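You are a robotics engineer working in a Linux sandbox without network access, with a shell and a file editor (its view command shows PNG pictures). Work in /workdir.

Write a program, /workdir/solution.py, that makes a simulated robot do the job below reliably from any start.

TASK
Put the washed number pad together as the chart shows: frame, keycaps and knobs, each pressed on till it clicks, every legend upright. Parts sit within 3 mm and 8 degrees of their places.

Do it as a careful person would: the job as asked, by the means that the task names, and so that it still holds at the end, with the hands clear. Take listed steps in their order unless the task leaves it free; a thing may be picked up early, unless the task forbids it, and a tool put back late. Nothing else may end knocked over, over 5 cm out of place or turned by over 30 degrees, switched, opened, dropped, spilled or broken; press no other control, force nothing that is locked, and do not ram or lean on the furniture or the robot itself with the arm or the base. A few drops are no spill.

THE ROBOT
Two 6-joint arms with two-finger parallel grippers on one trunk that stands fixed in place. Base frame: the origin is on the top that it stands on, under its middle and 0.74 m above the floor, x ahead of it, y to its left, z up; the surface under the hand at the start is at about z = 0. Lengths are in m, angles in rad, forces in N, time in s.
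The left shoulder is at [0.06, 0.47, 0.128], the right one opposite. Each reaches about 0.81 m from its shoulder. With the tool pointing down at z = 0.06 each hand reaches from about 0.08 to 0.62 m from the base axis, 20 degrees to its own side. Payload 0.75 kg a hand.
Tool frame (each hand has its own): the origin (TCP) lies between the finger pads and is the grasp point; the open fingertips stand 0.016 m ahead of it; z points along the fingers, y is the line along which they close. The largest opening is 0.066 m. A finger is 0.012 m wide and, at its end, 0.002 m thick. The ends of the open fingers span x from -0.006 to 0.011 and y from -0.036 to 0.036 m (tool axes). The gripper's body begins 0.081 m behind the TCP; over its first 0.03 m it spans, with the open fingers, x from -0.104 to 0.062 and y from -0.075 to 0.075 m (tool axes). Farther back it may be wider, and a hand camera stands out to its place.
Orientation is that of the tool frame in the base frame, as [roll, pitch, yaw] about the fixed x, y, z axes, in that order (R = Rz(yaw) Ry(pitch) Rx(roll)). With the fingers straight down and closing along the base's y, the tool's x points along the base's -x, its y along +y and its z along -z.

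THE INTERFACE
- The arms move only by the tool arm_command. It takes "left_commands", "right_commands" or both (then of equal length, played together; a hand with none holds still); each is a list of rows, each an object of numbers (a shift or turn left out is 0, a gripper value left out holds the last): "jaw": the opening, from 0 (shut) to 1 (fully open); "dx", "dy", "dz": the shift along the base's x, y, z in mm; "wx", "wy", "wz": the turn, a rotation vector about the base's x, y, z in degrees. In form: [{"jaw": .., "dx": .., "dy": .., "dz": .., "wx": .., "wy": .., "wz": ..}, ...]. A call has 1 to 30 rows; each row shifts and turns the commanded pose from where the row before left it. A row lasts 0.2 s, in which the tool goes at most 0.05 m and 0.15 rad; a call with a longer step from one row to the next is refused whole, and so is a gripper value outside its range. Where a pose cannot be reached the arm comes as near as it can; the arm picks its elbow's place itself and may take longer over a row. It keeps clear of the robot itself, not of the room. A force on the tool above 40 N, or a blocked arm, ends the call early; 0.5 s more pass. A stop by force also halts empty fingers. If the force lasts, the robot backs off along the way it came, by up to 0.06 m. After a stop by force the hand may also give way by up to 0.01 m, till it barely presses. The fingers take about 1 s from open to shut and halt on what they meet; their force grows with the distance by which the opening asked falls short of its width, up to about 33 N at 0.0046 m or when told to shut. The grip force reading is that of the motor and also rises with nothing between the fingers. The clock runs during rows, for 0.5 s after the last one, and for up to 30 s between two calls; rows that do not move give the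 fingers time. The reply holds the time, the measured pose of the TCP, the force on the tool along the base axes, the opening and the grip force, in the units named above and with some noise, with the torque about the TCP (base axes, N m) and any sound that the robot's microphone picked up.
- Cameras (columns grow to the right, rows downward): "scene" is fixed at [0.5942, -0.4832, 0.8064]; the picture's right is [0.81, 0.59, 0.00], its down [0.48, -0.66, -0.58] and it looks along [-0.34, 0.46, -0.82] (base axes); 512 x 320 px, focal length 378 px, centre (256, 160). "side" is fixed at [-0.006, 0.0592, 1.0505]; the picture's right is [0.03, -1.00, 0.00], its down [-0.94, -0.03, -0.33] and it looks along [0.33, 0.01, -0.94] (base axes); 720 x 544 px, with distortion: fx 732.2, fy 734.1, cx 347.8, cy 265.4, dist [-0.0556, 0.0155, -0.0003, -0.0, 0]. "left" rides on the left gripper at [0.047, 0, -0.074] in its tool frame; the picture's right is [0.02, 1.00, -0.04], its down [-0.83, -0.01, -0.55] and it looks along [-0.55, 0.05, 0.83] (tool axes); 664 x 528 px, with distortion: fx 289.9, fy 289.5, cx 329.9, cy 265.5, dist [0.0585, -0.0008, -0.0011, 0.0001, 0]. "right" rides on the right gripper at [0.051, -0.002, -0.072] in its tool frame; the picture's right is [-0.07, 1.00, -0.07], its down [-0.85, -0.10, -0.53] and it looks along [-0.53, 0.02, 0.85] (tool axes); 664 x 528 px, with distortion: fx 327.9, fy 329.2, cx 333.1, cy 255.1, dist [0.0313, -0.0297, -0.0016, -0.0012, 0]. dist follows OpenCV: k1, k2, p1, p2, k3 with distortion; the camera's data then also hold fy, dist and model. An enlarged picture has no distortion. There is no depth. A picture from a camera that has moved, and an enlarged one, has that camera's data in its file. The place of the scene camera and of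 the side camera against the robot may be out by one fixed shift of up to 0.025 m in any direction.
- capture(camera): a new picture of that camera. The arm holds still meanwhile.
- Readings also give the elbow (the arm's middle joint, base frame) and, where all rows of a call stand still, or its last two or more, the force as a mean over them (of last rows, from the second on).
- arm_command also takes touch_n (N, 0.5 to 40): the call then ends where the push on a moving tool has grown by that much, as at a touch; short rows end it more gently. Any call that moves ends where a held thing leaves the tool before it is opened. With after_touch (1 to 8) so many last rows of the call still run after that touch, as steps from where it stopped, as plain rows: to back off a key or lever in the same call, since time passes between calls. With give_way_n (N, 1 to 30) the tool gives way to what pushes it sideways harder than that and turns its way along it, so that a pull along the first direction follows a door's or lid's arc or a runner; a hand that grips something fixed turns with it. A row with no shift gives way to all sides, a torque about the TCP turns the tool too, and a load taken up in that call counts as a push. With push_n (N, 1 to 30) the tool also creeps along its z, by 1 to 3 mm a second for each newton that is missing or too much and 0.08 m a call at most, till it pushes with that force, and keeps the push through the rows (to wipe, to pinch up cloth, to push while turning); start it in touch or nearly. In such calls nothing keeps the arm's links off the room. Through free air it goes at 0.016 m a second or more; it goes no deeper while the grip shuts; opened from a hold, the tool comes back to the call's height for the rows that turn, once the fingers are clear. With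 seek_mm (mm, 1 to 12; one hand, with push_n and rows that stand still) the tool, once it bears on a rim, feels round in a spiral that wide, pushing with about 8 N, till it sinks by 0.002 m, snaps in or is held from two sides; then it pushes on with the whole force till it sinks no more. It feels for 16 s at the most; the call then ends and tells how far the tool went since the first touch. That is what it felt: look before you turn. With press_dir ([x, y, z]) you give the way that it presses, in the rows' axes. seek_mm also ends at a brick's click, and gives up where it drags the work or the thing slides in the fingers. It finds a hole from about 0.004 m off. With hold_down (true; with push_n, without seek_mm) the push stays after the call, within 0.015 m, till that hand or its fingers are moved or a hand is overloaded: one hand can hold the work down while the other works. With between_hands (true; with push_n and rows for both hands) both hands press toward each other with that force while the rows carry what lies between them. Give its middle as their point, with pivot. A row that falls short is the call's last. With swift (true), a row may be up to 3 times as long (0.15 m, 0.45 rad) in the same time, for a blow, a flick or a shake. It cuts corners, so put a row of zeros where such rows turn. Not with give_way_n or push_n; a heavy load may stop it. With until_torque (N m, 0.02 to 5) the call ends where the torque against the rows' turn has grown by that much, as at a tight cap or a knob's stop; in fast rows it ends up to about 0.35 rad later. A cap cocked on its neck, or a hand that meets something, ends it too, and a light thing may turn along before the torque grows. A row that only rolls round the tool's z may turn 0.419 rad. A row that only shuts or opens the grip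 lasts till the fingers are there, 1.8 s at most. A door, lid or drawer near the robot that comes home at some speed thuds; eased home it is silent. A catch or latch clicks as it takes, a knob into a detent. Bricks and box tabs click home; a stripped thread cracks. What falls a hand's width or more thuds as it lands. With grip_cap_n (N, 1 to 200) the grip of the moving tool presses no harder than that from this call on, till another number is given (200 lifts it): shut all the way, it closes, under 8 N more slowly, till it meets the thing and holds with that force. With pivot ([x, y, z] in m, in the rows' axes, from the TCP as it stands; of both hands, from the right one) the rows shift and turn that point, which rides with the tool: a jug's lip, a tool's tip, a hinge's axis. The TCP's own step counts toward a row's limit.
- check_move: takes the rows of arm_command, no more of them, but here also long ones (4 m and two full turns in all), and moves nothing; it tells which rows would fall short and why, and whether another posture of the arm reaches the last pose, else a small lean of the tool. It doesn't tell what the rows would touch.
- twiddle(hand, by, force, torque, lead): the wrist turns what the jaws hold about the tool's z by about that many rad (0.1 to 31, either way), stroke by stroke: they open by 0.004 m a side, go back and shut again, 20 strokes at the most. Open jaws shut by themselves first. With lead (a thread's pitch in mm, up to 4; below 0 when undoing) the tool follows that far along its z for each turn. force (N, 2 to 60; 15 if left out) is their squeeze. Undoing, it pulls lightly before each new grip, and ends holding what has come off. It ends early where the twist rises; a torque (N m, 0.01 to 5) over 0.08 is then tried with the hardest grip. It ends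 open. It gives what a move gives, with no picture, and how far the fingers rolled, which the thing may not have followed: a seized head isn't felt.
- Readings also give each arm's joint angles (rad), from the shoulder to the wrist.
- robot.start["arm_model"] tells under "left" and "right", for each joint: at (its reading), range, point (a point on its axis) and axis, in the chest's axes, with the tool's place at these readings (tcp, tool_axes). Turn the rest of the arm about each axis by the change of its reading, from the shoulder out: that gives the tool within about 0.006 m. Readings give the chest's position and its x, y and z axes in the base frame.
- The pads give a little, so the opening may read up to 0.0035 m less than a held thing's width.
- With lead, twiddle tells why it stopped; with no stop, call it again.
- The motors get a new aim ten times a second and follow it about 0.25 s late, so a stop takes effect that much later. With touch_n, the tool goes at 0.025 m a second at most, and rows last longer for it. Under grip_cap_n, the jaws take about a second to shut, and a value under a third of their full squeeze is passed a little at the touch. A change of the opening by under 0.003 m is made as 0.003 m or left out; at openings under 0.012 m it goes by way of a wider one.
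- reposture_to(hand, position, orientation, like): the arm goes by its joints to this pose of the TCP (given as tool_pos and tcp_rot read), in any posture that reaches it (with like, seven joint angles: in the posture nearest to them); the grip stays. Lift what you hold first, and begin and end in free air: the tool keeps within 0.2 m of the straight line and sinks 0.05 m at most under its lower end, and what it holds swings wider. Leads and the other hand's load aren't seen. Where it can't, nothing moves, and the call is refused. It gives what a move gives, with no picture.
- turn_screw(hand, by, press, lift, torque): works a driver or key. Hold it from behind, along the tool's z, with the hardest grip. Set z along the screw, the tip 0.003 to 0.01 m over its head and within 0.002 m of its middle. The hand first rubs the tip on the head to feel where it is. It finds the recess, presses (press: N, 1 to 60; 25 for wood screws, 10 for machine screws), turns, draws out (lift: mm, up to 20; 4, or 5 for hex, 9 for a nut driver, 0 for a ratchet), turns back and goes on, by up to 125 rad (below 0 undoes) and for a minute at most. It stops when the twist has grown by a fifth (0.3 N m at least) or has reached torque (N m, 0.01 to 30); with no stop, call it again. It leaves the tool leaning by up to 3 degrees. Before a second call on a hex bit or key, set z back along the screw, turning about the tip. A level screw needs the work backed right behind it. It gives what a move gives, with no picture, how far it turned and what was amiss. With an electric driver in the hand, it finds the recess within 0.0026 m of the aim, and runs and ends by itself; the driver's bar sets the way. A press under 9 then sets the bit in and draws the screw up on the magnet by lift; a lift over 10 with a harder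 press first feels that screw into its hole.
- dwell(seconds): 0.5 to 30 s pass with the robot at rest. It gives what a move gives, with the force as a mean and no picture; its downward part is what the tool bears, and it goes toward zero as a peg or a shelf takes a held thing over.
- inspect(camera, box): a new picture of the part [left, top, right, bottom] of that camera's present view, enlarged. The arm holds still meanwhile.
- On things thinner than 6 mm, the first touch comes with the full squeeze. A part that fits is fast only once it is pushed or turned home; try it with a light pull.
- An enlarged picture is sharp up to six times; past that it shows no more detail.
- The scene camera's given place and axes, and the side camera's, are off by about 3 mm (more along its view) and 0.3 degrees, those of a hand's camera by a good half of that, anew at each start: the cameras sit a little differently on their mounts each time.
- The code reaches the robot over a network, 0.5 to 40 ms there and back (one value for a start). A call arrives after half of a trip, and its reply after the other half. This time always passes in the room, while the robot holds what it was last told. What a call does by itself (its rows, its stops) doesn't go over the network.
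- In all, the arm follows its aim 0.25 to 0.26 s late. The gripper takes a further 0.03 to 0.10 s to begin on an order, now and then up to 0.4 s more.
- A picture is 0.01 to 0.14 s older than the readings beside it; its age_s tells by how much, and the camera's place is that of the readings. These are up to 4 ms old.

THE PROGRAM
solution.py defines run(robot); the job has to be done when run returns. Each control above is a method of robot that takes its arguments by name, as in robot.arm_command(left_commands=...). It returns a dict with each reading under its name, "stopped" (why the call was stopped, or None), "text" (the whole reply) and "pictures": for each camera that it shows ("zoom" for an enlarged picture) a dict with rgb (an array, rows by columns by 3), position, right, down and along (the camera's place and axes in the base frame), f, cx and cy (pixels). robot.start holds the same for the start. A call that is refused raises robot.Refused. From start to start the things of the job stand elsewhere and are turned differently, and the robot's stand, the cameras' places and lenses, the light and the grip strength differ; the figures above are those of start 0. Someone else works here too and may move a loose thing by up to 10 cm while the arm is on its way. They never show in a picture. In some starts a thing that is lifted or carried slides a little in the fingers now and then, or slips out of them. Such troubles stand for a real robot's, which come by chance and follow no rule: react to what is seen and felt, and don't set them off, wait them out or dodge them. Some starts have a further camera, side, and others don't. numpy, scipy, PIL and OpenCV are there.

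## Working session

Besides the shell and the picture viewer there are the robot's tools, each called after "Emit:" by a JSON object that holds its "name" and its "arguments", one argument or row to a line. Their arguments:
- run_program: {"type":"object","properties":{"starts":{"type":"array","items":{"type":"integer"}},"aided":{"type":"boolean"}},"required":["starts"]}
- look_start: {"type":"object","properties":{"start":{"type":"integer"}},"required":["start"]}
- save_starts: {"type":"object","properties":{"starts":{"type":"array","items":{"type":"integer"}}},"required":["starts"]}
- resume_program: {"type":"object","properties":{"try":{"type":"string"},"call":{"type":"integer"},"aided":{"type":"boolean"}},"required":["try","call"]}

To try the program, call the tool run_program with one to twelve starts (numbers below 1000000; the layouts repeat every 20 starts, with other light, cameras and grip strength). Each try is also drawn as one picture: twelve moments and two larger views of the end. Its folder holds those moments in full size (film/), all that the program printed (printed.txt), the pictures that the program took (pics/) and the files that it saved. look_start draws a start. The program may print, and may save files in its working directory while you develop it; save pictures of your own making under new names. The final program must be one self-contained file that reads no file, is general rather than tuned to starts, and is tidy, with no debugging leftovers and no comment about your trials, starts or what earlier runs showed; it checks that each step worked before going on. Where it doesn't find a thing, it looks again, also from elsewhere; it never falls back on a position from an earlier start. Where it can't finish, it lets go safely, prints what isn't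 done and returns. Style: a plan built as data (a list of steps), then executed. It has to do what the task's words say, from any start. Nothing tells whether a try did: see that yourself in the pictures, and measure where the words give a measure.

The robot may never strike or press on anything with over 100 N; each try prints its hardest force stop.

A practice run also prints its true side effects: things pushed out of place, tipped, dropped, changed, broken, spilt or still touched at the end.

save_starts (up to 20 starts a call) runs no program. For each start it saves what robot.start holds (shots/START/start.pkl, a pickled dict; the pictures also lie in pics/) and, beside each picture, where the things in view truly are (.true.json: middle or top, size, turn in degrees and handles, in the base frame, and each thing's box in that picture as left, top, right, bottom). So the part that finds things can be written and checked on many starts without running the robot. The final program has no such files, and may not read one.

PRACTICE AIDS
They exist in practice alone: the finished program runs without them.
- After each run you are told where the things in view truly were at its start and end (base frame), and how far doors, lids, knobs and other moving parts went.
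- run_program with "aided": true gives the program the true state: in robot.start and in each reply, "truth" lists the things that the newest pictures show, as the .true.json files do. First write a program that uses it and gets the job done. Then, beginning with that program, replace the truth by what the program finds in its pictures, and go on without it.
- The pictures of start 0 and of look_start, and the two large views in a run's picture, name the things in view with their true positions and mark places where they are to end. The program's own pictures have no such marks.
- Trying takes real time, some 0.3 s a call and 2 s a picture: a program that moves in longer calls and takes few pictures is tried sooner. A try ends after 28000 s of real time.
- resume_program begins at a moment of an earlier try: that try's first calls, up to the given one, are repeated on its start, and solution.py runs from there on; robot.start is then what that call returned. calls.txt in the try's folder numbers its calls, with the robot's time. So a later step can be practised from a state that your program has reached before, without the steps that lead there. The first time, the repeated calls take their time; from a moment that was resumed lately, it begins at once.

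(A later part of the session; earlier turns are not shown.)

```bash
cd /workdir && cat src/a_geom.py src/b_hand.py src/d_aparts.py
```

```text
import base64
import itertools
from functools import cached_property

import cv2
import numpy as np
from scipy.optimize import least_squares
from scipy.spatial.transform import Rotation

MM = 0.001
DEG = np.pi / 180
UP = np.array([0.0, 0.0, 1.0])


# ---------------------------------------------------------------- poses

def rot(vector):
    return cv2.Rodrigues(np.asarray(vector, float))[0]


def rotvec(R):
    return Rotation.from_matrix(R).as_rotvec()


def rz(angle):
    return rot([0, 0, angle])


def pose(R=np.eye(3), p=(0, 0, 0)):
    T = np.eye(4)
    T[:3, :3], T[:3, 3] = R, p
    return T


def shift(x=0.0, y=0.0, z=0.0):
    return pose(p=(x, y, z))


def inv(T):
    return pose(T[:3, :3].T, -T[:3, :3].T @ T[:3, 3])


def act(T, points):
    return np.asarray(points, float) @ T[:3, :3].T + T[:3, 3]


def norm(v):
    return np.linalg.norm(v, axis=-1)


def unit(v):
    return v / np.maximum(norm(v), 1e-12)[..., None]


def wrap(angle, period=2 * np.pi):
    return (angle + period / 2) % period - period / 2


def yaw_of(T):
    return np.arctan2(T[1, 0] - T[0, 1], T[0, 0] + T[1, 1])


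def tilt_of(T):
    return np.arccos(np.clip(abs(T[2, 2]), 0, 1))


def turned(T, angle):
    return pose(rz(angle) @ T[:3, :3], T[:3, 3])


def level(T):
    return pose(rz(yaw_of(T)), T[:3, 3])


def ring(radius, z=0.0, centre=(0, 0), n=16):
    a = np.arange(n) * 2 * np.pi / n
    return np.c_[centre[0] + radius * np.cos(a), centre[1] + radius * np.sin(a), np.full(n, z)]


def oblong(x0, x1, y0, y1, z):
    return np.array([[x0, y0, z], [x1, y0, z], [x1, y1, z], [x0, y1, z]], float)


def from_box(points, corners):
    """How far points lie outside the box round these corners, seen from above; below zero inside it."""
    return np.maximum(corners.min(0) - points, points - corners.max(0))[..., :2].max(-1)


# ---------------------------------------------------------------- the hand

WIDE = 66 * MM
TIP = np.array([2.5, 0, 16]) * MM
SQUEEZE = 2.3 * MM
HAND = np.vstack([np.linspace(a, b, 4) * [1, side, 1] * MM for side in (1, -1) for a, b in (
    ((-6, 18, 16), (-25, 60, -66)), ((11, 18, 16), (28, 60, -66)), ((-28, 77, -69), (30, 77, -69)),
    ((-28, 77, -81), (-104, 32, -81)), ((30, 77, -69), (66, 22, -62)), ((-104, 0, -81), (-104, 32, -125)),
    ((-28, 77, -110), (-45, 45, -200)), ((62, 45, -110), (45, 45, -200)))])


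def fingertips(gap):
    """The edges of the fingertips that the hand's camera sees against the room, in the tool frame."""
    near, far, outer = np.array([[9.3, -0.15, 16], [-1.1, -0.15, 16], [9.3, 1.45, 16]]) * MM + [0, gap / 2, 0]
    back = np.array([[-2.7, 0.85, -12], [2.7, 4.5, -12]]) * MM
    shape = Shape()
    for side in ([1, 1, 1], [1, -1, 1]):
        shape.add(np.array([near, far, near, outer]) * side,
                  np.array([far, far + back[0], outer, outer + back[1]]) * side, -UP, -UP)
    return shape


def finger_hulls(gap):
    points = np.array([[10, -0.7, 16], [-1.8, -0.7, 16], [10, 2, 16], [22, 21, -34], [27, 60, -45],
                       [-23, 3, -69], [0, 60, -69]]) * MM + [0, gap / 2, 0]
    return points, points * [1, -1, 1]


def hold(point, yaw, lean=0.0, roll=0.0):
    """The tool pose with the fingertips at a point, pointing down, leaning about the line along which they close."""
    return pose(rz(yaw) @ rot([roll, 0, 0]) @ rot([0, np.pi + lean, 0]), point) @ shift(*-TIP)


def above(T):
    return shift(z=14 * MM) @ T


def hover(T):
    return shift(z=18 * MM) @ T @ shift(z=-12 * MM)


# ---------------------------------------------------------------- the parts

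# The parts' measures are those of a pad with this key pitch; `unit` is what one of them is in metres.
PITCH = 19.05
# Column and row of each key, in an order in which no cap has to go between two others.
KEYS = {"Num": (0, 0), "/": (1, 0), "x": (2, 0),
        "7": (0, 1), "8": (1, 1), "9": (2, 1),
        "4": (0, 2), "5": (1, 2), "6": (2, 2),
        "1": (0, 3), "2": (1, 3), "3": (2, 3),
        "0": (0.5, 4), "Del": (2, 4),
        "-": (3, 0), "+": (3, 1.5), "Enter": (3, 3.5)}
LIGHT_INK = ("Num", "/", "x", "-", "+", "Enter")
SHAFTS = {"left knob": (-21.8, 65.6), "right knob": (21.8, 65.6)}
PINS = [(x, y) for x in (-43.85, 43.85) for y in (-52.55, 75.5)]
PLATE_HEIGHT = 21.3

# The outlines of the upright legends: loops of x, y bytes, 19.8 to the unit, in base 85.
LEGENDS = {
    "Num": ";T_-h<Lv6^^X38W1?Law4;%s;0r~y%_3-fX?fUH- 9~~d)E9oo=E)X*mI1@b!J?Kj4Obb*MSrS|fUFl!vYUpYYWE)l<N)<#LJsvb2Efy#"
           "p mo1eYmgu18qUod;!06EE&@IO<#45x6rz`",
    "/": "9AyS&0%GB|<Fop*{<a=q",
    "x": "A3YpA03qQ$)HBsB@DkJW-sa=x{sJB5Deo%u4-hIYDlz",
    "-": "!#2Yp#vV2vI3YMTHaN#P",
    "7": "I$_0N#Yo3S8%6#X?e^i(;Isj>1k(=m8xcE2",
    "8": "^aKk85dawX7~B=q3(fM)>(b`h<n8A8?Ee ^h^j$6GIj_6)OxM0UY%m>L}?y>_z {bSx;)K|(%$34m?)EeUu(+SD`!|}u8#njTm=ePm27Pu|"
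         "LIn_JuGXg0K8xSfQG$=PaGE6I09$o",
    "9": "%AL%NH;y)+%%1 `AG{!6FnF#7atQA3=RMa_6zP1=osWA=soa7 0%GZ3)m6wv!!O7V(*ND~>+}2b4EY!X8UYpJ5ZDLN|IYBx<lo5J%*@!n;<"
         ")p)4z?x5Gut`*IV3MfB~%+*",
    "+": "`9SwQ_8-+9)C|`N^a%F^_vQ!V3+M|54hSp>E*L5u3?B+U",
    "4": "3_lI>3-H_U+Vu 2x7kSz1hIm3fB$P4z((@Ew(MxFxNxaMC?NFFYqk$EMW",
    "5": "&SJ*}<plN)2M!em8}Sy~3DEM;=-A=o!{Nf+$I;cm=C}a09lJ5gJKa6`I1DKt87BZK=^*Jv?Mg99GfXmICu0",
    "6": "%bv}RH;y=+HlWR* `wImN4+j_j8uc3G7TFHb1kL%+@zm$&>i_Tt {$t}>(@MuD#sA9Q*2w9(2DKcyEyXz4JMuULGY%>kA0H7S0V47p=M&`>"
         "=rQg-_C)|m3`ZI{GCVauE>I*|5@7",
    "1": "6=L>b%tg&E@I&=O_R;dq%+1Qm%d|YSKej&18_gHb",
    "2": "+gr;^#XZF{<1y(z@I?ek5<nF$3mfA0%G|=s!nQcJIMD0T^4}c;F&Z{4Ha#&+B3ln(^<w",
    "3": "_+#Z?)mF(y#W><K?L_xT2}ck?6*Lnj2_5bk?E>%s1^*HH8SNO|5Yzn6>($}s#O1=^$j;cl?6wBA8n`FEF~>O5JLop~Dg_k|B^56oH7YhZGf"
         "5{`5n%",
    "Enter": "E)OshHx)Y(Jqj)f Z5(GDVHjK+QyNt5U+-WHV-jr? GaV@zA`>6~C+|7yL-0rUK>0NDF8D0}NC8R)Ll^ @*CzH-51y!&l%C}+wR;8;}"
             "hr;?F{Yj@a_5T`40 3nvC0{~G@l1P})B3+xr^8u1bO5fB&?8W<5B5G4 l_{0(#O=lM!}q24q57c&qz1nR!3n<*q!6JMq8+6l!5_pT!z"
             "c",
    "0": "{7MH%5J43)7#tY<6W|Qf0?+i&>)GV{<Q?cY@J0 `C{K&&q~E8#Q(|O*2U<!0JIvrEY3FUI2bcKCsGq%",
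    "Del": "5Dym_BN{6eE(t6K5(W 7$pcF{}cQL{_q3k4BZ;pDcLsQJ?k*-C*>RD66_HAKKwomHybY^CM5 t}Mwa(k0m%+W*z`%j>`Btm>;O nmd@=#"
           "M;u`-Q(!*?gQ=?<|^7W%sB Q$SHYQQTnKW87msU_b",
}


class Part:
    """A part to be pressed on. Its origin is in its underside; `pose` is where it was last seen.

    Heights over the pad's plate: it rests loosely at `rests` and is fast at `home`; `approach` lists pairs of heights,
    at which it is looked at and lined up on its way down. In the fingers it takes a force of `push`.
    """

    turns, lean_rise, clicks_in_hand = [0.0], 4 * MM, False

    def __init__(self, name, unit, centre, height, rests, home, approach, push, travel=0.0, leeway=1.5):
        self.name, self.unit, self.push = name, unit, push
        self.pose, self.seated, self.fast, self.failures = None, False, False, 0
        self.centre, self.approach = np.array(centre) * unit, np.array(approach) * unit
        self.height, self.rests, self.home, self.travel, self.leeway = np.array([height, rests, home, travel, leeway]) * unit

    def place(self):
        """Its origin on the pad, once it is seated."""
        return np.r_[self.centre, self.home if self.fast else self.rests]

    def seat(self, pad, z):
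        return pad @ shift(*self.centre, z)

    def corners(self):
        return np.vstack(self.solids)

    def radius(self):
        return norm(self.corners()[:, :2]).max()

    def distance(self, T, points):
        """How far these points are from its footprint at T."""
        return from_box(act(inv(T), points), self.corners())

    def presses(self):
        """Yields where the fingertips can press on it, the tool's yaw, its opening, and a cost."""
        for yaw in np.arange(0, 360, 30) * DEG:
            yield self.height * UP, yaw, 0.0, 0.0

    def measure(self, view, T, radius, turn, known):
        """Its pose in a view, within that distance and so many degrees of T, or None. T is good along the `known` axes."""
        yaws = np.linspace(-turn, turn, 1 + 2 * int(turn / 4)) * DEG
        for tilt_doubt in (0.003, 0.05):
            seen, share = locate(view, self.shape, T, yaws, radius, 0.04, tilt_doubt)
            if share > 0.5:
                return seen
        return None


class Cap(Part):
    clicks_in_hand = True

    def __init__(self, key, unit):
        column, row = KEYS[key]
        super().__init__(key, unit, ((column - 1.5) * PITCH, (2 - row) * PITCH), 12, 7.7, 6.7, [(15.5, 9)], 29, 4)
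        x, y = self.stretch = [PITCH * (place % 1) for place in KEYS[key]]
        low, top = (oblong(-a - x, a + x, -a - y, a + y, z) * unit for a, z in ((9.04, 0), (7.08, 12)))
        self.solids = [np.vstack([low, top])]
        self.outline, self.legend = Shape().wall(low, top).block(low, top), Shape()
        loops = [np.frombuffer(base64.b85decode(text), np.int8).reshape(-1, 2) for text in LEGENDS[key].split()]
        for loop in loops:
            self.legend.loop(np.c_[loop / 19.8, np.full(len(loop), 12.45)] * unit)
        self.shape = Shape().wall(low, top).join(self.legend, 0)
        ink = cv2.fillPoly(np.zeros((264, 264), np.float32), [loop * [1, -1] + 132 for loop in loops], 1)
        ink = cv2.GaussianBlur(cv2.resize(ink, (44, 44), interpolation=cv2.INTER_AREA), (0, 0), 0.9)
        self.ink = self.pattern(ink) * (1 if key in LIGHT_INK else -1)

    @staticmethod
    def pattern(image):
        image = image - cv2.GaussianBlur(image, (0, 0), 8)
        return (image - image.mean()) / (image.std() + 1e-6)

    def likeness(self, view, T):
        """How well the top of a cap at T shows this legend, from -1 to 1."""
        face = view.flat(T @ shift(z=12.45 * self.unit), 132 / 19.8 * self.unit, 44)[..., 1]
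        return np.mean(self.pattern(face) * self.ink)

    def read(self, view, T):
        """The likeness and the pose of the best way round for this legend."""
        quarters = (0, 2) if any(self.stretch) else (0, 1, 2, 3)
        poses = [T @ pose(rz(k * np.pi / 2)) for k in quarters]
        return max(((self.likeness(view, P), P) for P in poses), key=lambda item: item[0])

    def measure(self, view, T, radius, turn, known):
        """The legend tells the line of sight; the edges then tell how far along it the cap is."""
        def merit(P):
            return view.agreement(self.shape, P) - norm((P - T)[:3, 3] * known) / 0.03 - 1.5 * tilt_of(inv(T) @ P)

        yaws, poses = np.linspace(-turn, turn, 1 + 2 * int(turn / 5)) * DEG, []
        for tilt_doubt, enough in ((0.003, 0.5), (0.05, 0.3)):
            for shape in (self.outline, self.shape, self.legend):
                _, rough = self.read(view, locate(view, shape, T, yaws, radius, 0.04, tilt_doubt)[0])
                rough = at_height(view, fit([view], self.legend, rough, doubts(0.001), (6, 3))[0], T[2, 3], self.height)
                poses += [fit([view], self.shape, farther(view, rough, factor, self.height), doubts(tilt_doubt), (4, 3))[0]
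                          for factor in np.linspace(0.94, 1.06, 7)]
            seen = max(poses, key=merit)
            if view.agreement(self.shape, seen) > enough and self.likeness(view, seen) > 0.7:
                return seen
        return None

    def grips(self):
        """Yields the fingertips' place, the tool's yaw, the width there, and a cost."""
        for k in range(4):
            yield 4.4 * self.unit * UP, k * np.pi / 2, (16.7 + 2 * self.stretch[1 - k % 2]) * self.unit, 0.0


class Knob(Part):
    turns = np.arange(0, 360, 30) * DEG

    def __init__(self, name, unit):
        super().__init__(name, unit, SHAFTS[name], 15, 10.9, 8.2, [(21, 18.5)], 4, leeway=3)
        low, top = ring(8.9, 0, n=32) * unit, ring(8.9, 14.1, n=32) * unit
        self.solids = [np.vstack([low, top])]
        self.outline = self.shape = Shape().wall(low, top, True).block(low[::8], top[::8]).block(low[4::8], top[4::8])
        self.rim = Shape().loop(top)

    def likeness(self, view, T):
        """How well a plain light disc shows at T, from -1 to 1."""
        face = np.log(view.flat(T @ shift(z=14.1 * self.unit), 12 * self.unit, 48)[..., 0] + 6)
        inside = norm(np.dstack(np.indices(face.shape)) - 23.5) < 17.8
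        return np.corrcoef(face.ravel(), inside.ravel())[0, 1]

    def measure(self, view, T, radius, turn, known):
        """Its wall mirrors the room; where that doesn't show, it is found by its top and taken to be as high as T."""
        seen, share = locate(view, self.shape, T, [0], radius, 0.04, 0.001)
        if share < 0.62:
            seen = at_height(view, locate(view, self.rim, T, [0], radius, 0, 0.001)[0], T[2, 3], self.height)
            if share + 2 * self.likeness(view, seen) < 1.45:
                return None
        return pose(T[:3, :3], seen[:3, 3])

    def grips(self):
        for yaw in self.turns:
            yield 5 * self.unit * UP, yaw, 17.8 * self.unit, 0.0


class Frame(Part):
    lean_rise = 7 * MM

    def __init__(self, unit):
        super().__init__("frame", unit, (0, 0), 7.6, 2.1, 0.45, [(21, 19), (8.5, 5.5)], 2, leeway=3.5)
        outer = [oblong(-48.55, 48.55, -57.4, 81.4, z) * unit for z in (0, 7.6)]
        window = [oblong(-39.6, 39.6, -49.05, 49.05, z) * unit for z in (0, 7.6)]
        self.outer, self.window = outer[1], window[1]
        self.outline = self.shape = Shape().wall(*outer).wall(*(loop[::-1] for loop in window))
        for k in range(4):
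            self.shape.block(*(np.array([a[k - 1], a[k], b[k], b[k - 1]]) for a, b in zip(outer, window)))
        self.solids = self.shape.blocks.reshape(4, 8, 3)
        for centre in SHAFTS.values():
            self.shape.loop(ring(4.12, 7.6, centre) * unit)
        for centre in PINS:
            self.shape.loop(ring(2.02, 7.6, centre, 8) * unit)

    def corners(self):
        return np.vstack([np.linspace(self.outer[k - 1], self.outer[k], 6) for k in range(4)]) - self.height * UP

    def distance(self, T, points):
        return np.maximum(super().distance(T, points), -from_box(act(inv(T), points), self.window))

    def presses(self):
        """Pressed at one side it only tips, so the open fingers bridge a corner of its window."""
        for side in (-1, 1):
            for angle in np.array([30, 45, 60]) * DEG:
                x, y = np.array([42.5, 52.5]) * self.unit - (WIDE / 2 + MM) * np.array([np.sin(angle), np.cos(angle)])
                for flip in (0, np.pi):
                    yield np.array([side * x, y, self.height]), side * angle + flip, WIDE, abs(angle - 45 * DEG)

    def grips(self):
        for side in (-1, 1):
            for facing in (-1, 1):
                for y in (-28, -3, 25):
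                    yield (np.array([side * 44.08, y, 1]) * self.unit, -facing * np.pi / 2, 8.95 * self.unit,
                           abs(y - 11 - 14 * facing) / 40)
            yield np.array([0, -53.2, 1]) * self.unit, (1 + side) * np.pi / 2, 8.35 * self.unit, 1.5
            yield np.array([0, 65.2, 1]) * self.unit, (1 + side) * np.pi / 2, 32.35 * self.unit, 1.5


def pad_shape(unit, seated=()):
    """The pad's edges with these parts on it. Its origin is the middle of the keys, on the plate."""
    shape, names = Shape(), [part.name for part in seated]
    for part in seated:
        shape.join(part.outline, part.place())
    if "frame" not in names:
        shape.loop(oblong(-38.9, 38.9, -48.4, 48.4, 0) * unit).loop(oblong(-48.6, 48.6, -57.2, 80.8, -1.1) * unit)
    for key, (column, row) in KEYS.items():
        if key not in names:
            shape.loop((oblong(-3.25, 3.25, -2.8, 2.8, 6) + [(column - 1.5) * PITCH, (2 - row) * PITCH, 0]) * unit)
    for name, centre in SHAFTS.items():
        if "frame" in names and name not in names:
            shape.loop(ring(1.3, 16.6, centre, 6) * unit)
    return shape
```

```bash
cd /workdir && cat src/e_room.py src/f_survey.py src/g_bench.py
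```

```text
# ---------------------------------------------------------------- keeping clear

class Room:
    """What stands in the arms' way: the chart, the walls, the camera pole, the arms' own bases, and the pad."""

    POLE = np.array([0.02, 0.0])
    CHART_SLOPE = 60 * DEG
    WAYS = ring(1, n=72)[np.r_[0:4, 50:72]]

    def __init__(self):
        self.table = 0.0
        self.chart, self.chart_width = None, 0.0
        self.bounds = np.ones(len(self.WAYS))
        self.pad = None

    def from_chart(self, points):
        if self.chart is None:
            return np.ones(points.shape[:-1])
        x, y, z = np.moveaxis(act(inv(self.chart), points), -1, 0)
        sides = np.array([z * np.cos(self.CHART_SLOPE) - x * np.sin(self.CHART_SLOPE),
                          abs(y) - self.chart_width / 2, z - 0.63 * self.chart_width])
        return sides.max(0)

    def from_walls(self, points):
        """Walls may stand beyond the table, ahead and to the right; a sill may jut out over its far edge."""
        return (self.bounds - 0.05 * self.WAYS[:, 0] - points @ self.WAYS.T).min(-1)

    def from_robot(self, arm, points):
        def from_post(middle, radius, height):
            return np.maximum(norm(points[..., :2] - middle) - radius, points[..., 2] - height)

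        leaning = self.POLE - np.maximum(points[..., 2:] - 0.1, 0) * [0.2, 0]
        return np.min([from_post(self.POLE, 0.045, 0.11), from_post(leaning, 0.03, 1),
                       from_post(arm.shoulder[:2], 0.075, 0.17)], 0)

    def from_pad(self, points):
        if self.pad is None:
            return np.ones(points.shape[:-1])
        return (abs(act(inv(self.pad), points) - [0, 0.012, -0.03]) - [0.05, 0.07, 0.05]).max(-1)

    def clearances(self, arm, q, load=()):
        """How far hand, forearm and load (points in the tool frame) are from furniture, the robot and the pad."""
        points = act(arm.fk(q), np.vstack([HAND, *load]))
        forearm = np.linspace(*arm.elbow_and_wrist(q), 6)
        furniture = min(self.from_chart(points).min(), self.from_chart(forearm).min() - 0.04, self.from_walls(points).min())
        return np.array([furniture, self.from_robot(arm, points).min(), self.from_pad(points).min()])

    def routes(self, arm, start, goal, load=()):
        """Yields free paths between two postures: round the shoulder, with ever larger detours."""
        def polar(q):
            x, y, z = act(arm.fk(q), TIP) - arm.shoulder
            return np.array([q[0] + wrap(np.arctan2(y, x) - q[0]), np.hypot(x, y), z])

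        def along(u, detour):
            heading, radius, z = a + (b - a) * u + np.r_[0, detour] * np.sin(np.pi * min(2 * u, 2 - 2 * u, 0.5))
            R = arm.fk(start + (goal - start) * u)[:3, :3]
            return pose(R, arm.shoulder + rz(heading) @ [radius, 0, z]) @ shift(*-TIP)

        a, b = polar(start), polar(goal)
        ends = np.minimum(self.clearances(arm, start, load), self.clearances(arm, goal, load))
        wanted = np.minimum(ends - 2 * MM, [0.03, 0.025, 0.008])
        detours = [(out, up) for out in (0, -0.03, -0.07, -0.12, -0.2, 0.04, 0.1) for up in (0, 0.02, 0.05, 0.1, 0.2)]
        for detour in sorted(detours, key=lambda d: abs(d[0]) + 2 * d[1]):
            shares = np.linspace(0, 1, 33)
            poses = [along(u, detour) for u in shares]
            postures = [arm.ik(T) for T in poses[1:-1]]
            if all(arm.reaches(q, 0.5) and np.all(self.clearances(arm, q, load) > wanted) for q in postures):
                rows = np.cumsum([0] + [max(norm((B - A)[:3, 3]) / 0.036, norm(rotvec(B[:3, :3] @ A[:3, :3].T)) / 0.13)
                                        for A, B in zip(poses, poses[1:])])
                count = int(rows[-1]) + 1
                stops = np.r_[np.arange(1, count), count - np.array([0.4, 0.1, 0])] * rows[-1] / count
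                yield [arm.ik(along(u, detour)) for u in np.interp(stops, rows, shares)]

    def route(self, arm, T, load=(), then=()):
        """The first free path to T that the robot itself accepts, also with the poses that are to follow."""
        for _, path in zip(range(4), self.routes(arm, arm.joints(), arm.ik(T), load)):
            if arm.accepts([arm.fk(q - arm.offsets) for q in path + [arm.ik(after) for after in then]]):
                return path
        return None


# ---------------------------------------------------------------- finding things from above

def tint(rgb):
    """How red and how blue each pixel is against its green."""
    logs = np.log(rgb + 6)
    return logs[..., ::2] - logs[..., 1:2]


def disc(radius):
    return cv2.getStructuringElement(cv2.MORPH_ELLIPSE, (2 * int(radius) + 1,) * 2)


class Mosaic:
    """Views laid together on a level plane. `red` and `blue` are tints against the table's."""

    GRAIN = 2 * MM

    def __init__(self, views, z):
        x, y = np.meshgrid(np.arange(-0.1, 0.72, self.GRAIN), np.arange(-0.62, 0.62, self.GRAIN), indexing="ij")
        self.points = np.dstack([x, y, np.full_like(x, z)])
        layers, steepest = np.zeros((*x.shape, 3), np.float32), np.zeros(x.shape)
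        for view in views:
            px = view.project(self.points)
            steep = sample(view.clear, px, cv2.BORDER_CONSTANT) / norm(view.pose[:3, 3] - self.points)
            better = steep > steepest
            rgb = view.rgb
            own = np.dstack([tint(cv2.blur(rgb, (3, 3))) - view.arm.table_tint, cv2.dilate(rgb[..., 0], disc(2))])
            layers[better] = sample(own, px)[better]
            steepest[better] = steep[better]
        self.red, self.blue, self.glow = np.moveaxis(layers, -1, 0)
        self.bare = (steepest > 0) & (self.red + self.blue < 0.17) & (self.red < 0.3)
        self.covered = (steepest > 0) & ~self.bare

    def peak(self, score):
        at = np.unravel_index(score.argmax(), score.shape)
        return score[at], self.points[at]

    def switches(self):
        """How plainly a field of small red spots on a dark ground shows, and its middle."""
        spots = (self.red > 0.7) & (cv2.morphologyEx(self.glow, cv2.MORPH_TOPHAT, disc(3)) > 0.3 * self.glow)
        return self.peak(cv2.GaussianBlur(spots.astype(np.float32), (0, 0), 0.03 / self.GRAIN))

    def chart(self):
        """The pose of the middle of the chart's lower edge, and its width, or None."""
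        row, column = np.indices(self.bare.shape, np.float32)
        before_print = np.roll(cv2.blur((self.red > 0.7).astype(np.float32), (60, 50)), -25, 0) > 0.02
        before_print = (0.6 + 0.4 * before_print) * (self.points[..., 0] > 0.25)
        best = (0.2, None)
        for slope in np.tan(np.arange(-30, 30.1, 0.5) * DEG):
            skewed = np.dstack([column, row - slope * self.points[..., 1] / self.GRAIN])
            bare, covered = (sample(mask.astype(np.float32), skewed, cv2.BORDER_CONSTANT) for mask in (self.bare, self.covered))
            edge = np.mean([np.roll(bare, n, 0) * np.roll(covered, -n, 0) for n in (1, 2, 4, 7, 10, 13)], 0)
            score, middle = self.peak(cv2.blur(edge, (200, 1), borderType=cv2.BORDER_CONSTANT) * before_print)
            if score > best[0]:
                best = (score, slope, middle, np.roll(covered, -5, 0)[self.points[:, 0, 0] == middle[0]])
        if best[1] is None:
            return None
        _, slope, middle, behind = best
        _, labels = cv2.connectedComponents(cv2.morphologyEx((behind > 0.5).astype(np.uint8), cv2.MORPH_CLOSE, np.ones((1, 5))))
        y = self.points[0, :, 1]
        ends = y[np.isin(labels[0], labels[0, abs(y - middle[1]) < 0.18]) & (labels[0] > 0)][[0, -1]]
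        ends = np.clip(ends, middle[1] + np.array([-0.26, 0.2]), middle[1] + np.array([-0.2, 0.26]))
        centre = [middle[0] - slope * ends.mean(), ends.mean(), middle[2]]
        return pose(rz(np.arctan(slope)), centre), np.ptp(ends) * np.hypot(1, slope)

    def table_bounds(self):
        """How far the bare table is seen to reach along each of Room.WAYS."""
        bare = cv2.morphologyEx(self.bare.astype(np.uint8), cv2.MORPH_OPEN, disc(6))[::3, ::3] > 0
        return (self.points[::3, ::3][bare] @ Room.WAYS.T).max(0)

    def frame(self, frame, allowed):
        """The rough pose of the blue frame, or None."""
        blue = ((self.blue - np.maximum(self.red, 0) > 0.3) & allowed).astype(np.float32)
        found = []
        for yaw in np.arange(0, 360, 6) * DEG:
            stencil = np.zeros((121, 121), np.float32)
            for loop, value in ((frame.outer * 1.15, -0.4), (frame.outer, 1), (frame.window, -0.4)):
                cv2.fillConvexPoly(stencil, np.round((loop @ rz(yaw).T)[:, 1::-1] / self.GRAIN + 60).astype(np.int32), value)
            score, middle = self.peak(cv2.filter2D(blue, -1, stencil / (stencil > 0).sum(), borderType=cv2.BORDER_CONSTANT))
            found.append((score, pose(rz(yaw), middle)))
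        score, T = max(found, key=lambda item: item[0])
        return T if score > 0.35 else None

    def blobs(self, allowed):
        """Places where a small part may lie: small things on the table, and small bright ones on anything else."""
        bright = self.glow > 1.7 * cv2.morphologyEx(self.glow, cv2.MORPH_OPEN, disc(7)) + 5
        places = []
        for mask, least in ((cv2.morphologyEx(self.covered.astype(np.uint8), cv2.MORPH_OPEN, disc(1)), 30),
                            (cv2.dilate((bright & self.covered).astype(np.uint8), disc(1)), 8)):
            _, _, stats, centres = cv2.connectedComponentsWithStats(mask * allowed)
            for area, (column, row) in zip(stats[:, 4], centres):
                if least < area < 400:
                    place = self.points[0, 0] + np.array([row, column, 0]) * self.GRAIN
                    if all(norm(place - other) > 14 * MM for other in places):
                        places.append(place)
        return places


def identify(view, place, parts):
    """Which of these caps and knobs stands upright near that place: (how surely, part, pose), or None."""
    found, outlines = [], {}
    for part in parts:
        if isinstance(part, Cap):
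            kind = tuple(part.stretch)
            if kind not in outlines:
                yaws = np.arange(0, 180 if any(kind) else 90, 6) * DEG
                outlines[kind] = locate(view, part.outline, shift(*place), yaws, 8 * MM)[0]
            likeness, T = part.read(view, outlines[kind])
            found.append((likeness, part, T))
        else:
            T, share = locate(view, part.rim, shift(*place), [0], 8 * MM)
            found.append((min(share, part.likeness(view, T)) - 0.15, part, T))
    sureness, part, T = max(found, key=lambda item: item[0])
    return (sureness, part, at_height(view, T, place[2], part.height)) if sureness > 0.6 else None


# ---------------------------------------------------------------- the bench: where things are

class Bench:
    """Both arms, the room, and what is known of the pad and the loose parts."""

    LOOKOUTS = [(0.25, 0), (0.36, 0), (0.36, -17), (0.36, -32), (0.14, 0), (0.03, 0)]

    def __init__(self, robot):
        self.arms = left, right = Arm(robot, "left"), Arm(robot, "right")
        left.other, right.other = right, left
        self.room, self.unit, self.parts = Room(), 0.97 * MM, {}
        self.parked = set()

    def move(self, arm, T, gap=None, load=()):
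        path = self.room.route(arm, T, load)
        if path is None:
            raise Trouble(f"the {arm.name} arm has no free way")
        arm.follow(path, gap)

    def park(self, arm):
        if arm not in self.parked:
            self.move(arm, hold([0.28, arm.shoulder[1] * 0.92, 0.22], 0), WIDE)
            self.parked.add(arm)

    def use(self, arm):
        self.park(arm.other)
        if arm in self.parked and not arm.pinned:
            arm.pin_aim()
        self.parked.discard(arm)

    def nearest(self, point):
        return min(self.arms, key=lambda arm: norm(arm.shoulder - point))

    def lookout(self, arm, x, lean, aside=0.24):
        return hold([x, np.sign(arm.shoulder[1]) * aside, 0.27], 0, lean * DEG)

    def wake(self):
        for arm in self.arms:
            arm.line(self.lookout(arm, *self.LOOKOUTS[0]), WIDE)
            arm.pin_aim()
            for aside in (0.15, 0.3, 0.2):
                if arm.find_fingertips():
                    break
                arm.line(self.lookout(arm, 0.3, 0, aside))

    def overview(self, aside=0.24):
        """Pictures of the whole table, by both arms."""
        views = []
        for arm in self.arms:
            self.use(arm)
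            own = []
            for x, lean in self.LOOKOUTS:
                self.move(arm, self.lookout(arm, x, lean, aside), WIDE)
                own += arm.look_round()
            arm.table_tint = np.median(np.vstack([tint(v.rgb[::8, ::8][v.clear[::8, ::8] > 0]) for v in own]), 0)
            views += own
        return views

    def peer(self, arm, point, distance, yaw=None, margin=0.02):
        """Brings the camera to that distance from a point, as nearly over it as the arm can. Tells whether it could."""
        self.use(arm)
        heading = np.arctan2(*(point - arm.shoulder)[1::-1])
        yaw = -arm.joints()[5] if yaw is None else yaw
        options = [(tilt + 0.3 * abs(turn), way, tilt * DEG, turn * DEG) for tilt in (0, 12, 24, 36, 48, 60)
                   for way in heading + np.arange(8 if tilt else 1) * np.pi / 4 for turn in (0, 25, -25, 60, -60, 120, -120, 180)]
        for _, way, tilt, turn in sorted(options):
            R = rz(way) @ rot([0, -tilt, 0]) @ rz(heading + yaw + turn - way) @ rot([0, np.pi, 0])
            T = pose(R, point) @ shift(*-arm.lens[:3, 3]) @ shift(0.14 * distance, 0, -distance)
            q = arm.ik(T)
            if arm.reaches(q) and self.room.clearances(arm, q)[:2].min() > margin:
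                path = self.room.route(arm, T)
                if path:
                    arm.follow(path)
                    return True
        return False

    def spot_pad(self, views):
        """Finds the bare pad from above, to a centimetre or two."""
        spots = {arm: Mosaic([v for v in views if v.arm is arm], 0.025).switches() for arm in self.arms}
        middle = max(spots.values(), key=lambda spot: spot[0])[1] - 0.007 * UP
        for arm in (self.nearest(middle), self.nearest(middle).other):
            if self.peer(arm, middle, 0.33, 0, 0.04):
                pad = self.bare_pad(arm.look(middle + ring(0.12)), shift(*middle), 0.06, 180)
                if pad is not None:
                    return level(pad)
        return None

    def bare_pad(self, view, guess, radius, turn):
        """The pose of the bare pad in a view whose own pose is only roughly known, or None."""
        shape = pad_shape(self.unit)
        for factor in (1, 0.88, 1.12):
            T, _ = locate(view, shape, farther(view, guess, factor, 0), np.arange(-turn, turn + 1, 5) * DEG, radius, 0.05, 0.06)
            for _ in range(3):
                T, share = fit([view], shape, T, 4 * doubts(0.06), (12, 8, 5, 3))
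            if share > 0.85:
                return T
        return None

    def calibrate(self):
        """Looks at the pad from many sides, and solves for the joints' offsets and the pad's pose and size."""
        sights, pad = [], self.room.pad
        for number, arm in enumerate(self.arms):
            guess, doubt = pad, 0.04
            for distance, yaw in ((0.26, 0), (0.2, -80), (0.17, -150), (0.15, 0), (0.17, 75), (0.2, 150)):
                if self.peer(arm, pad[:3, 3], distance, yaw * DEG, 0.04):
                    view = arm.look(act(guess, ring(0.075 + doubt, 0, (0, 0.012))))
                    seen = self.bare_pad(view, guess, doubt, 15)
                    if seen is not None:
                        sights.append((number, view.joints, inv(view.pose) @ seen))
                        guess, doubt = seen, 0.025
        if len(sights) < 4:
            raise Trouble("the pad doesn't show clearly")

        def misses(x):
            truth = pad @ pose(rz(x[15]), x[12:15])
            found = [x[:12] / np.tile([0.004, 0.005, 0.005, 0.02, 0.02, 0.1], 2)]
            for number, joints, seen in sights:
                arm = self.arms[number]
                camera = arm.fk(joints + x[6 * number:6 * number + 6]) @ arm.lens
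                off = inv(truth) @ camera @ pose(seen[:3, :3], seen[:3, 3] * (1 + x[16]))
                found += [off[:3, 3] / (0.4 * MM), rotvec(off[:3, :3]) / 0.003]
            return np.concatenate(found)

        x = least_squares(misses, np.zeros(17), loss="soft_l1", x_scale="jac").x
        self.arms[0].offsets, self.arms[1].offsets = x[:6], x[6:12]
        self.unit *= 1 + x[16]
        self.room.pad = pad @ pose(rz(x[15]), x[12:15])
        self.room.table = self.room.pad[2, 3] - PLATE_HEIGHT * self.unit

    def map_room(self, views):
        mosaic = Mosaic(views, self.room.table)
        self.room.bounds, chart = mosaic.table_bounds(), mosaic.chart()
        if chart:
            self.room.chart, self.room.chart_width = chart

    def survey(self):
        self.wake()
        for aside in (0.24, 0.15, 0.3):
            views = self.overview(aside)
            self.map_room(views)
            self.room.pad = self.spot_pad(views)
            if self.room.pad is not None:
                break
        else:
            raise Trouble("the pad isn't to be seen")
        self.calibrate()
        for view in views:
            view.pose = view.arm.fk(view.joints + view.arm.offsets) @ view.arm.lens
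        self.map_room(views)
        parts = [Frame(self.unit), *(Cap(key, self.unit) for key in KEYS), *(Knob(name, self.unit) for name in SHAFTS)]
        self.parts = {part.name: part for part in parts}
        self.take_stock(views)

    def seated(self, but=None):
        return [part for part in self.parts.values() if part.seated and part is not but]

    def loose(self):
        return [part for part in self.parts.values() if not part.seated]

    def take_stock(self, views):
        """Notes where the loose parts stand, from pictures of the whole table."""
        room, frame = self.room, self.parts["frame"]
        mosaic = Mosaic(views, room.table + 8 * MM)
        allowed = (room.from_chart(mosaic.points) > 0) & (room.from_pad(mosaic.points) > 0)
        for part in self.loose():
            part.pose = None
        T = None if frame.seated else mosaic.frame(frame, allowed)
        if T is not None:
            frame.pose = shift(z=-8 * MM) @ T
            allowed &= frame.distance(T, mosaic.points) > 2 * MM
        allowed &= (room.from_walls(mosaic.points) > -0.02) & (mosaic.points[..., 0] > -0.04)
        for arm in self.arms:
            allowed &= room.from_robot(arm, mosaic.points) > 0
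        sorts, sightings = list(self.parts.values())[1:-1], []
        for place in mosaic.blobs(allowed):
            showing = [view for view in views if view.shows(place + ring(15 * MM)).all()]
            for view in sorted(showing, key=lambda view: norm(view.pose[:3, 3] - place))[:2]:
                sighting = identify(view, place - 8 * MM * UP, sorts)
                sightings += [sighting] if sighting else []
                if sighting and sighting[0] > 0.9:
                    break
        for _, part, T in sorted(sightings, key=lambda item: -item[0]):
            alike = [self.parts[name] for name in SHAFTS] if part.name in SHAFTS else [part]
            missing = [part for part in alike if part.pose is None]
            if missing and self.room_round(T[None, :3, 3], None) > 0:
                missing[0].pose = level(T)

    def room_round(self, points, but, names=None):
        """How far these points are from all parts (of these names) but one, seen from above."""
        return min([part.distance(part.pose, points).min() for part in map(self.parts.get, names or self.parts)
                    if part is not but and part.pose is not None], default=1.0)

    def search(self, part):
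        for aside in (0.24, 0.15):
            self.take_stock(self.overview(aside))
            if part.pose is not None:
                return
        raise Trouble(f"{part.name} isn't to be seen")

    def note_pad(self, pad):
        self.room.pad = pad
        for part in self.seated():
            part.pose = pad @ shift(*part.place())

    def see_pad(self, arm, part=None, radius=8 * MM, turn=4):
        """Measures the pad from where the arm is; `part` may hide some of it. Tells whether it was there."""
        view = arm.look(act(self.room.pad, ring(0.085 + radius, 0.01, (0, 0.012))))
        for solid in part.solids if part else ():
            view.hide(act(part.pose, solid + unit(solid - solid.mean(0)) * 1.5 * MM))
        pad, share = locate(view, pad_shape(self.unit, self.seated(part)), level(self.room.pad),
                            np.arange(-turn, turn + 1, 4) * DEG, radius, 0.04 * (turn < 30))
        if share > 0.6:
            self.note_pad(pad)
        return share > 0.6

    def search_pad(self, arm):
        for yaw in (0, 90, -60):
            if self.peer(arm, self.room.pad[:3, 3], 0.34, yaw * DEG) and self.see_pad(arm, None, 0.12, 180):
                return
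        raise Trouble("the pad isn't to be seen")
```

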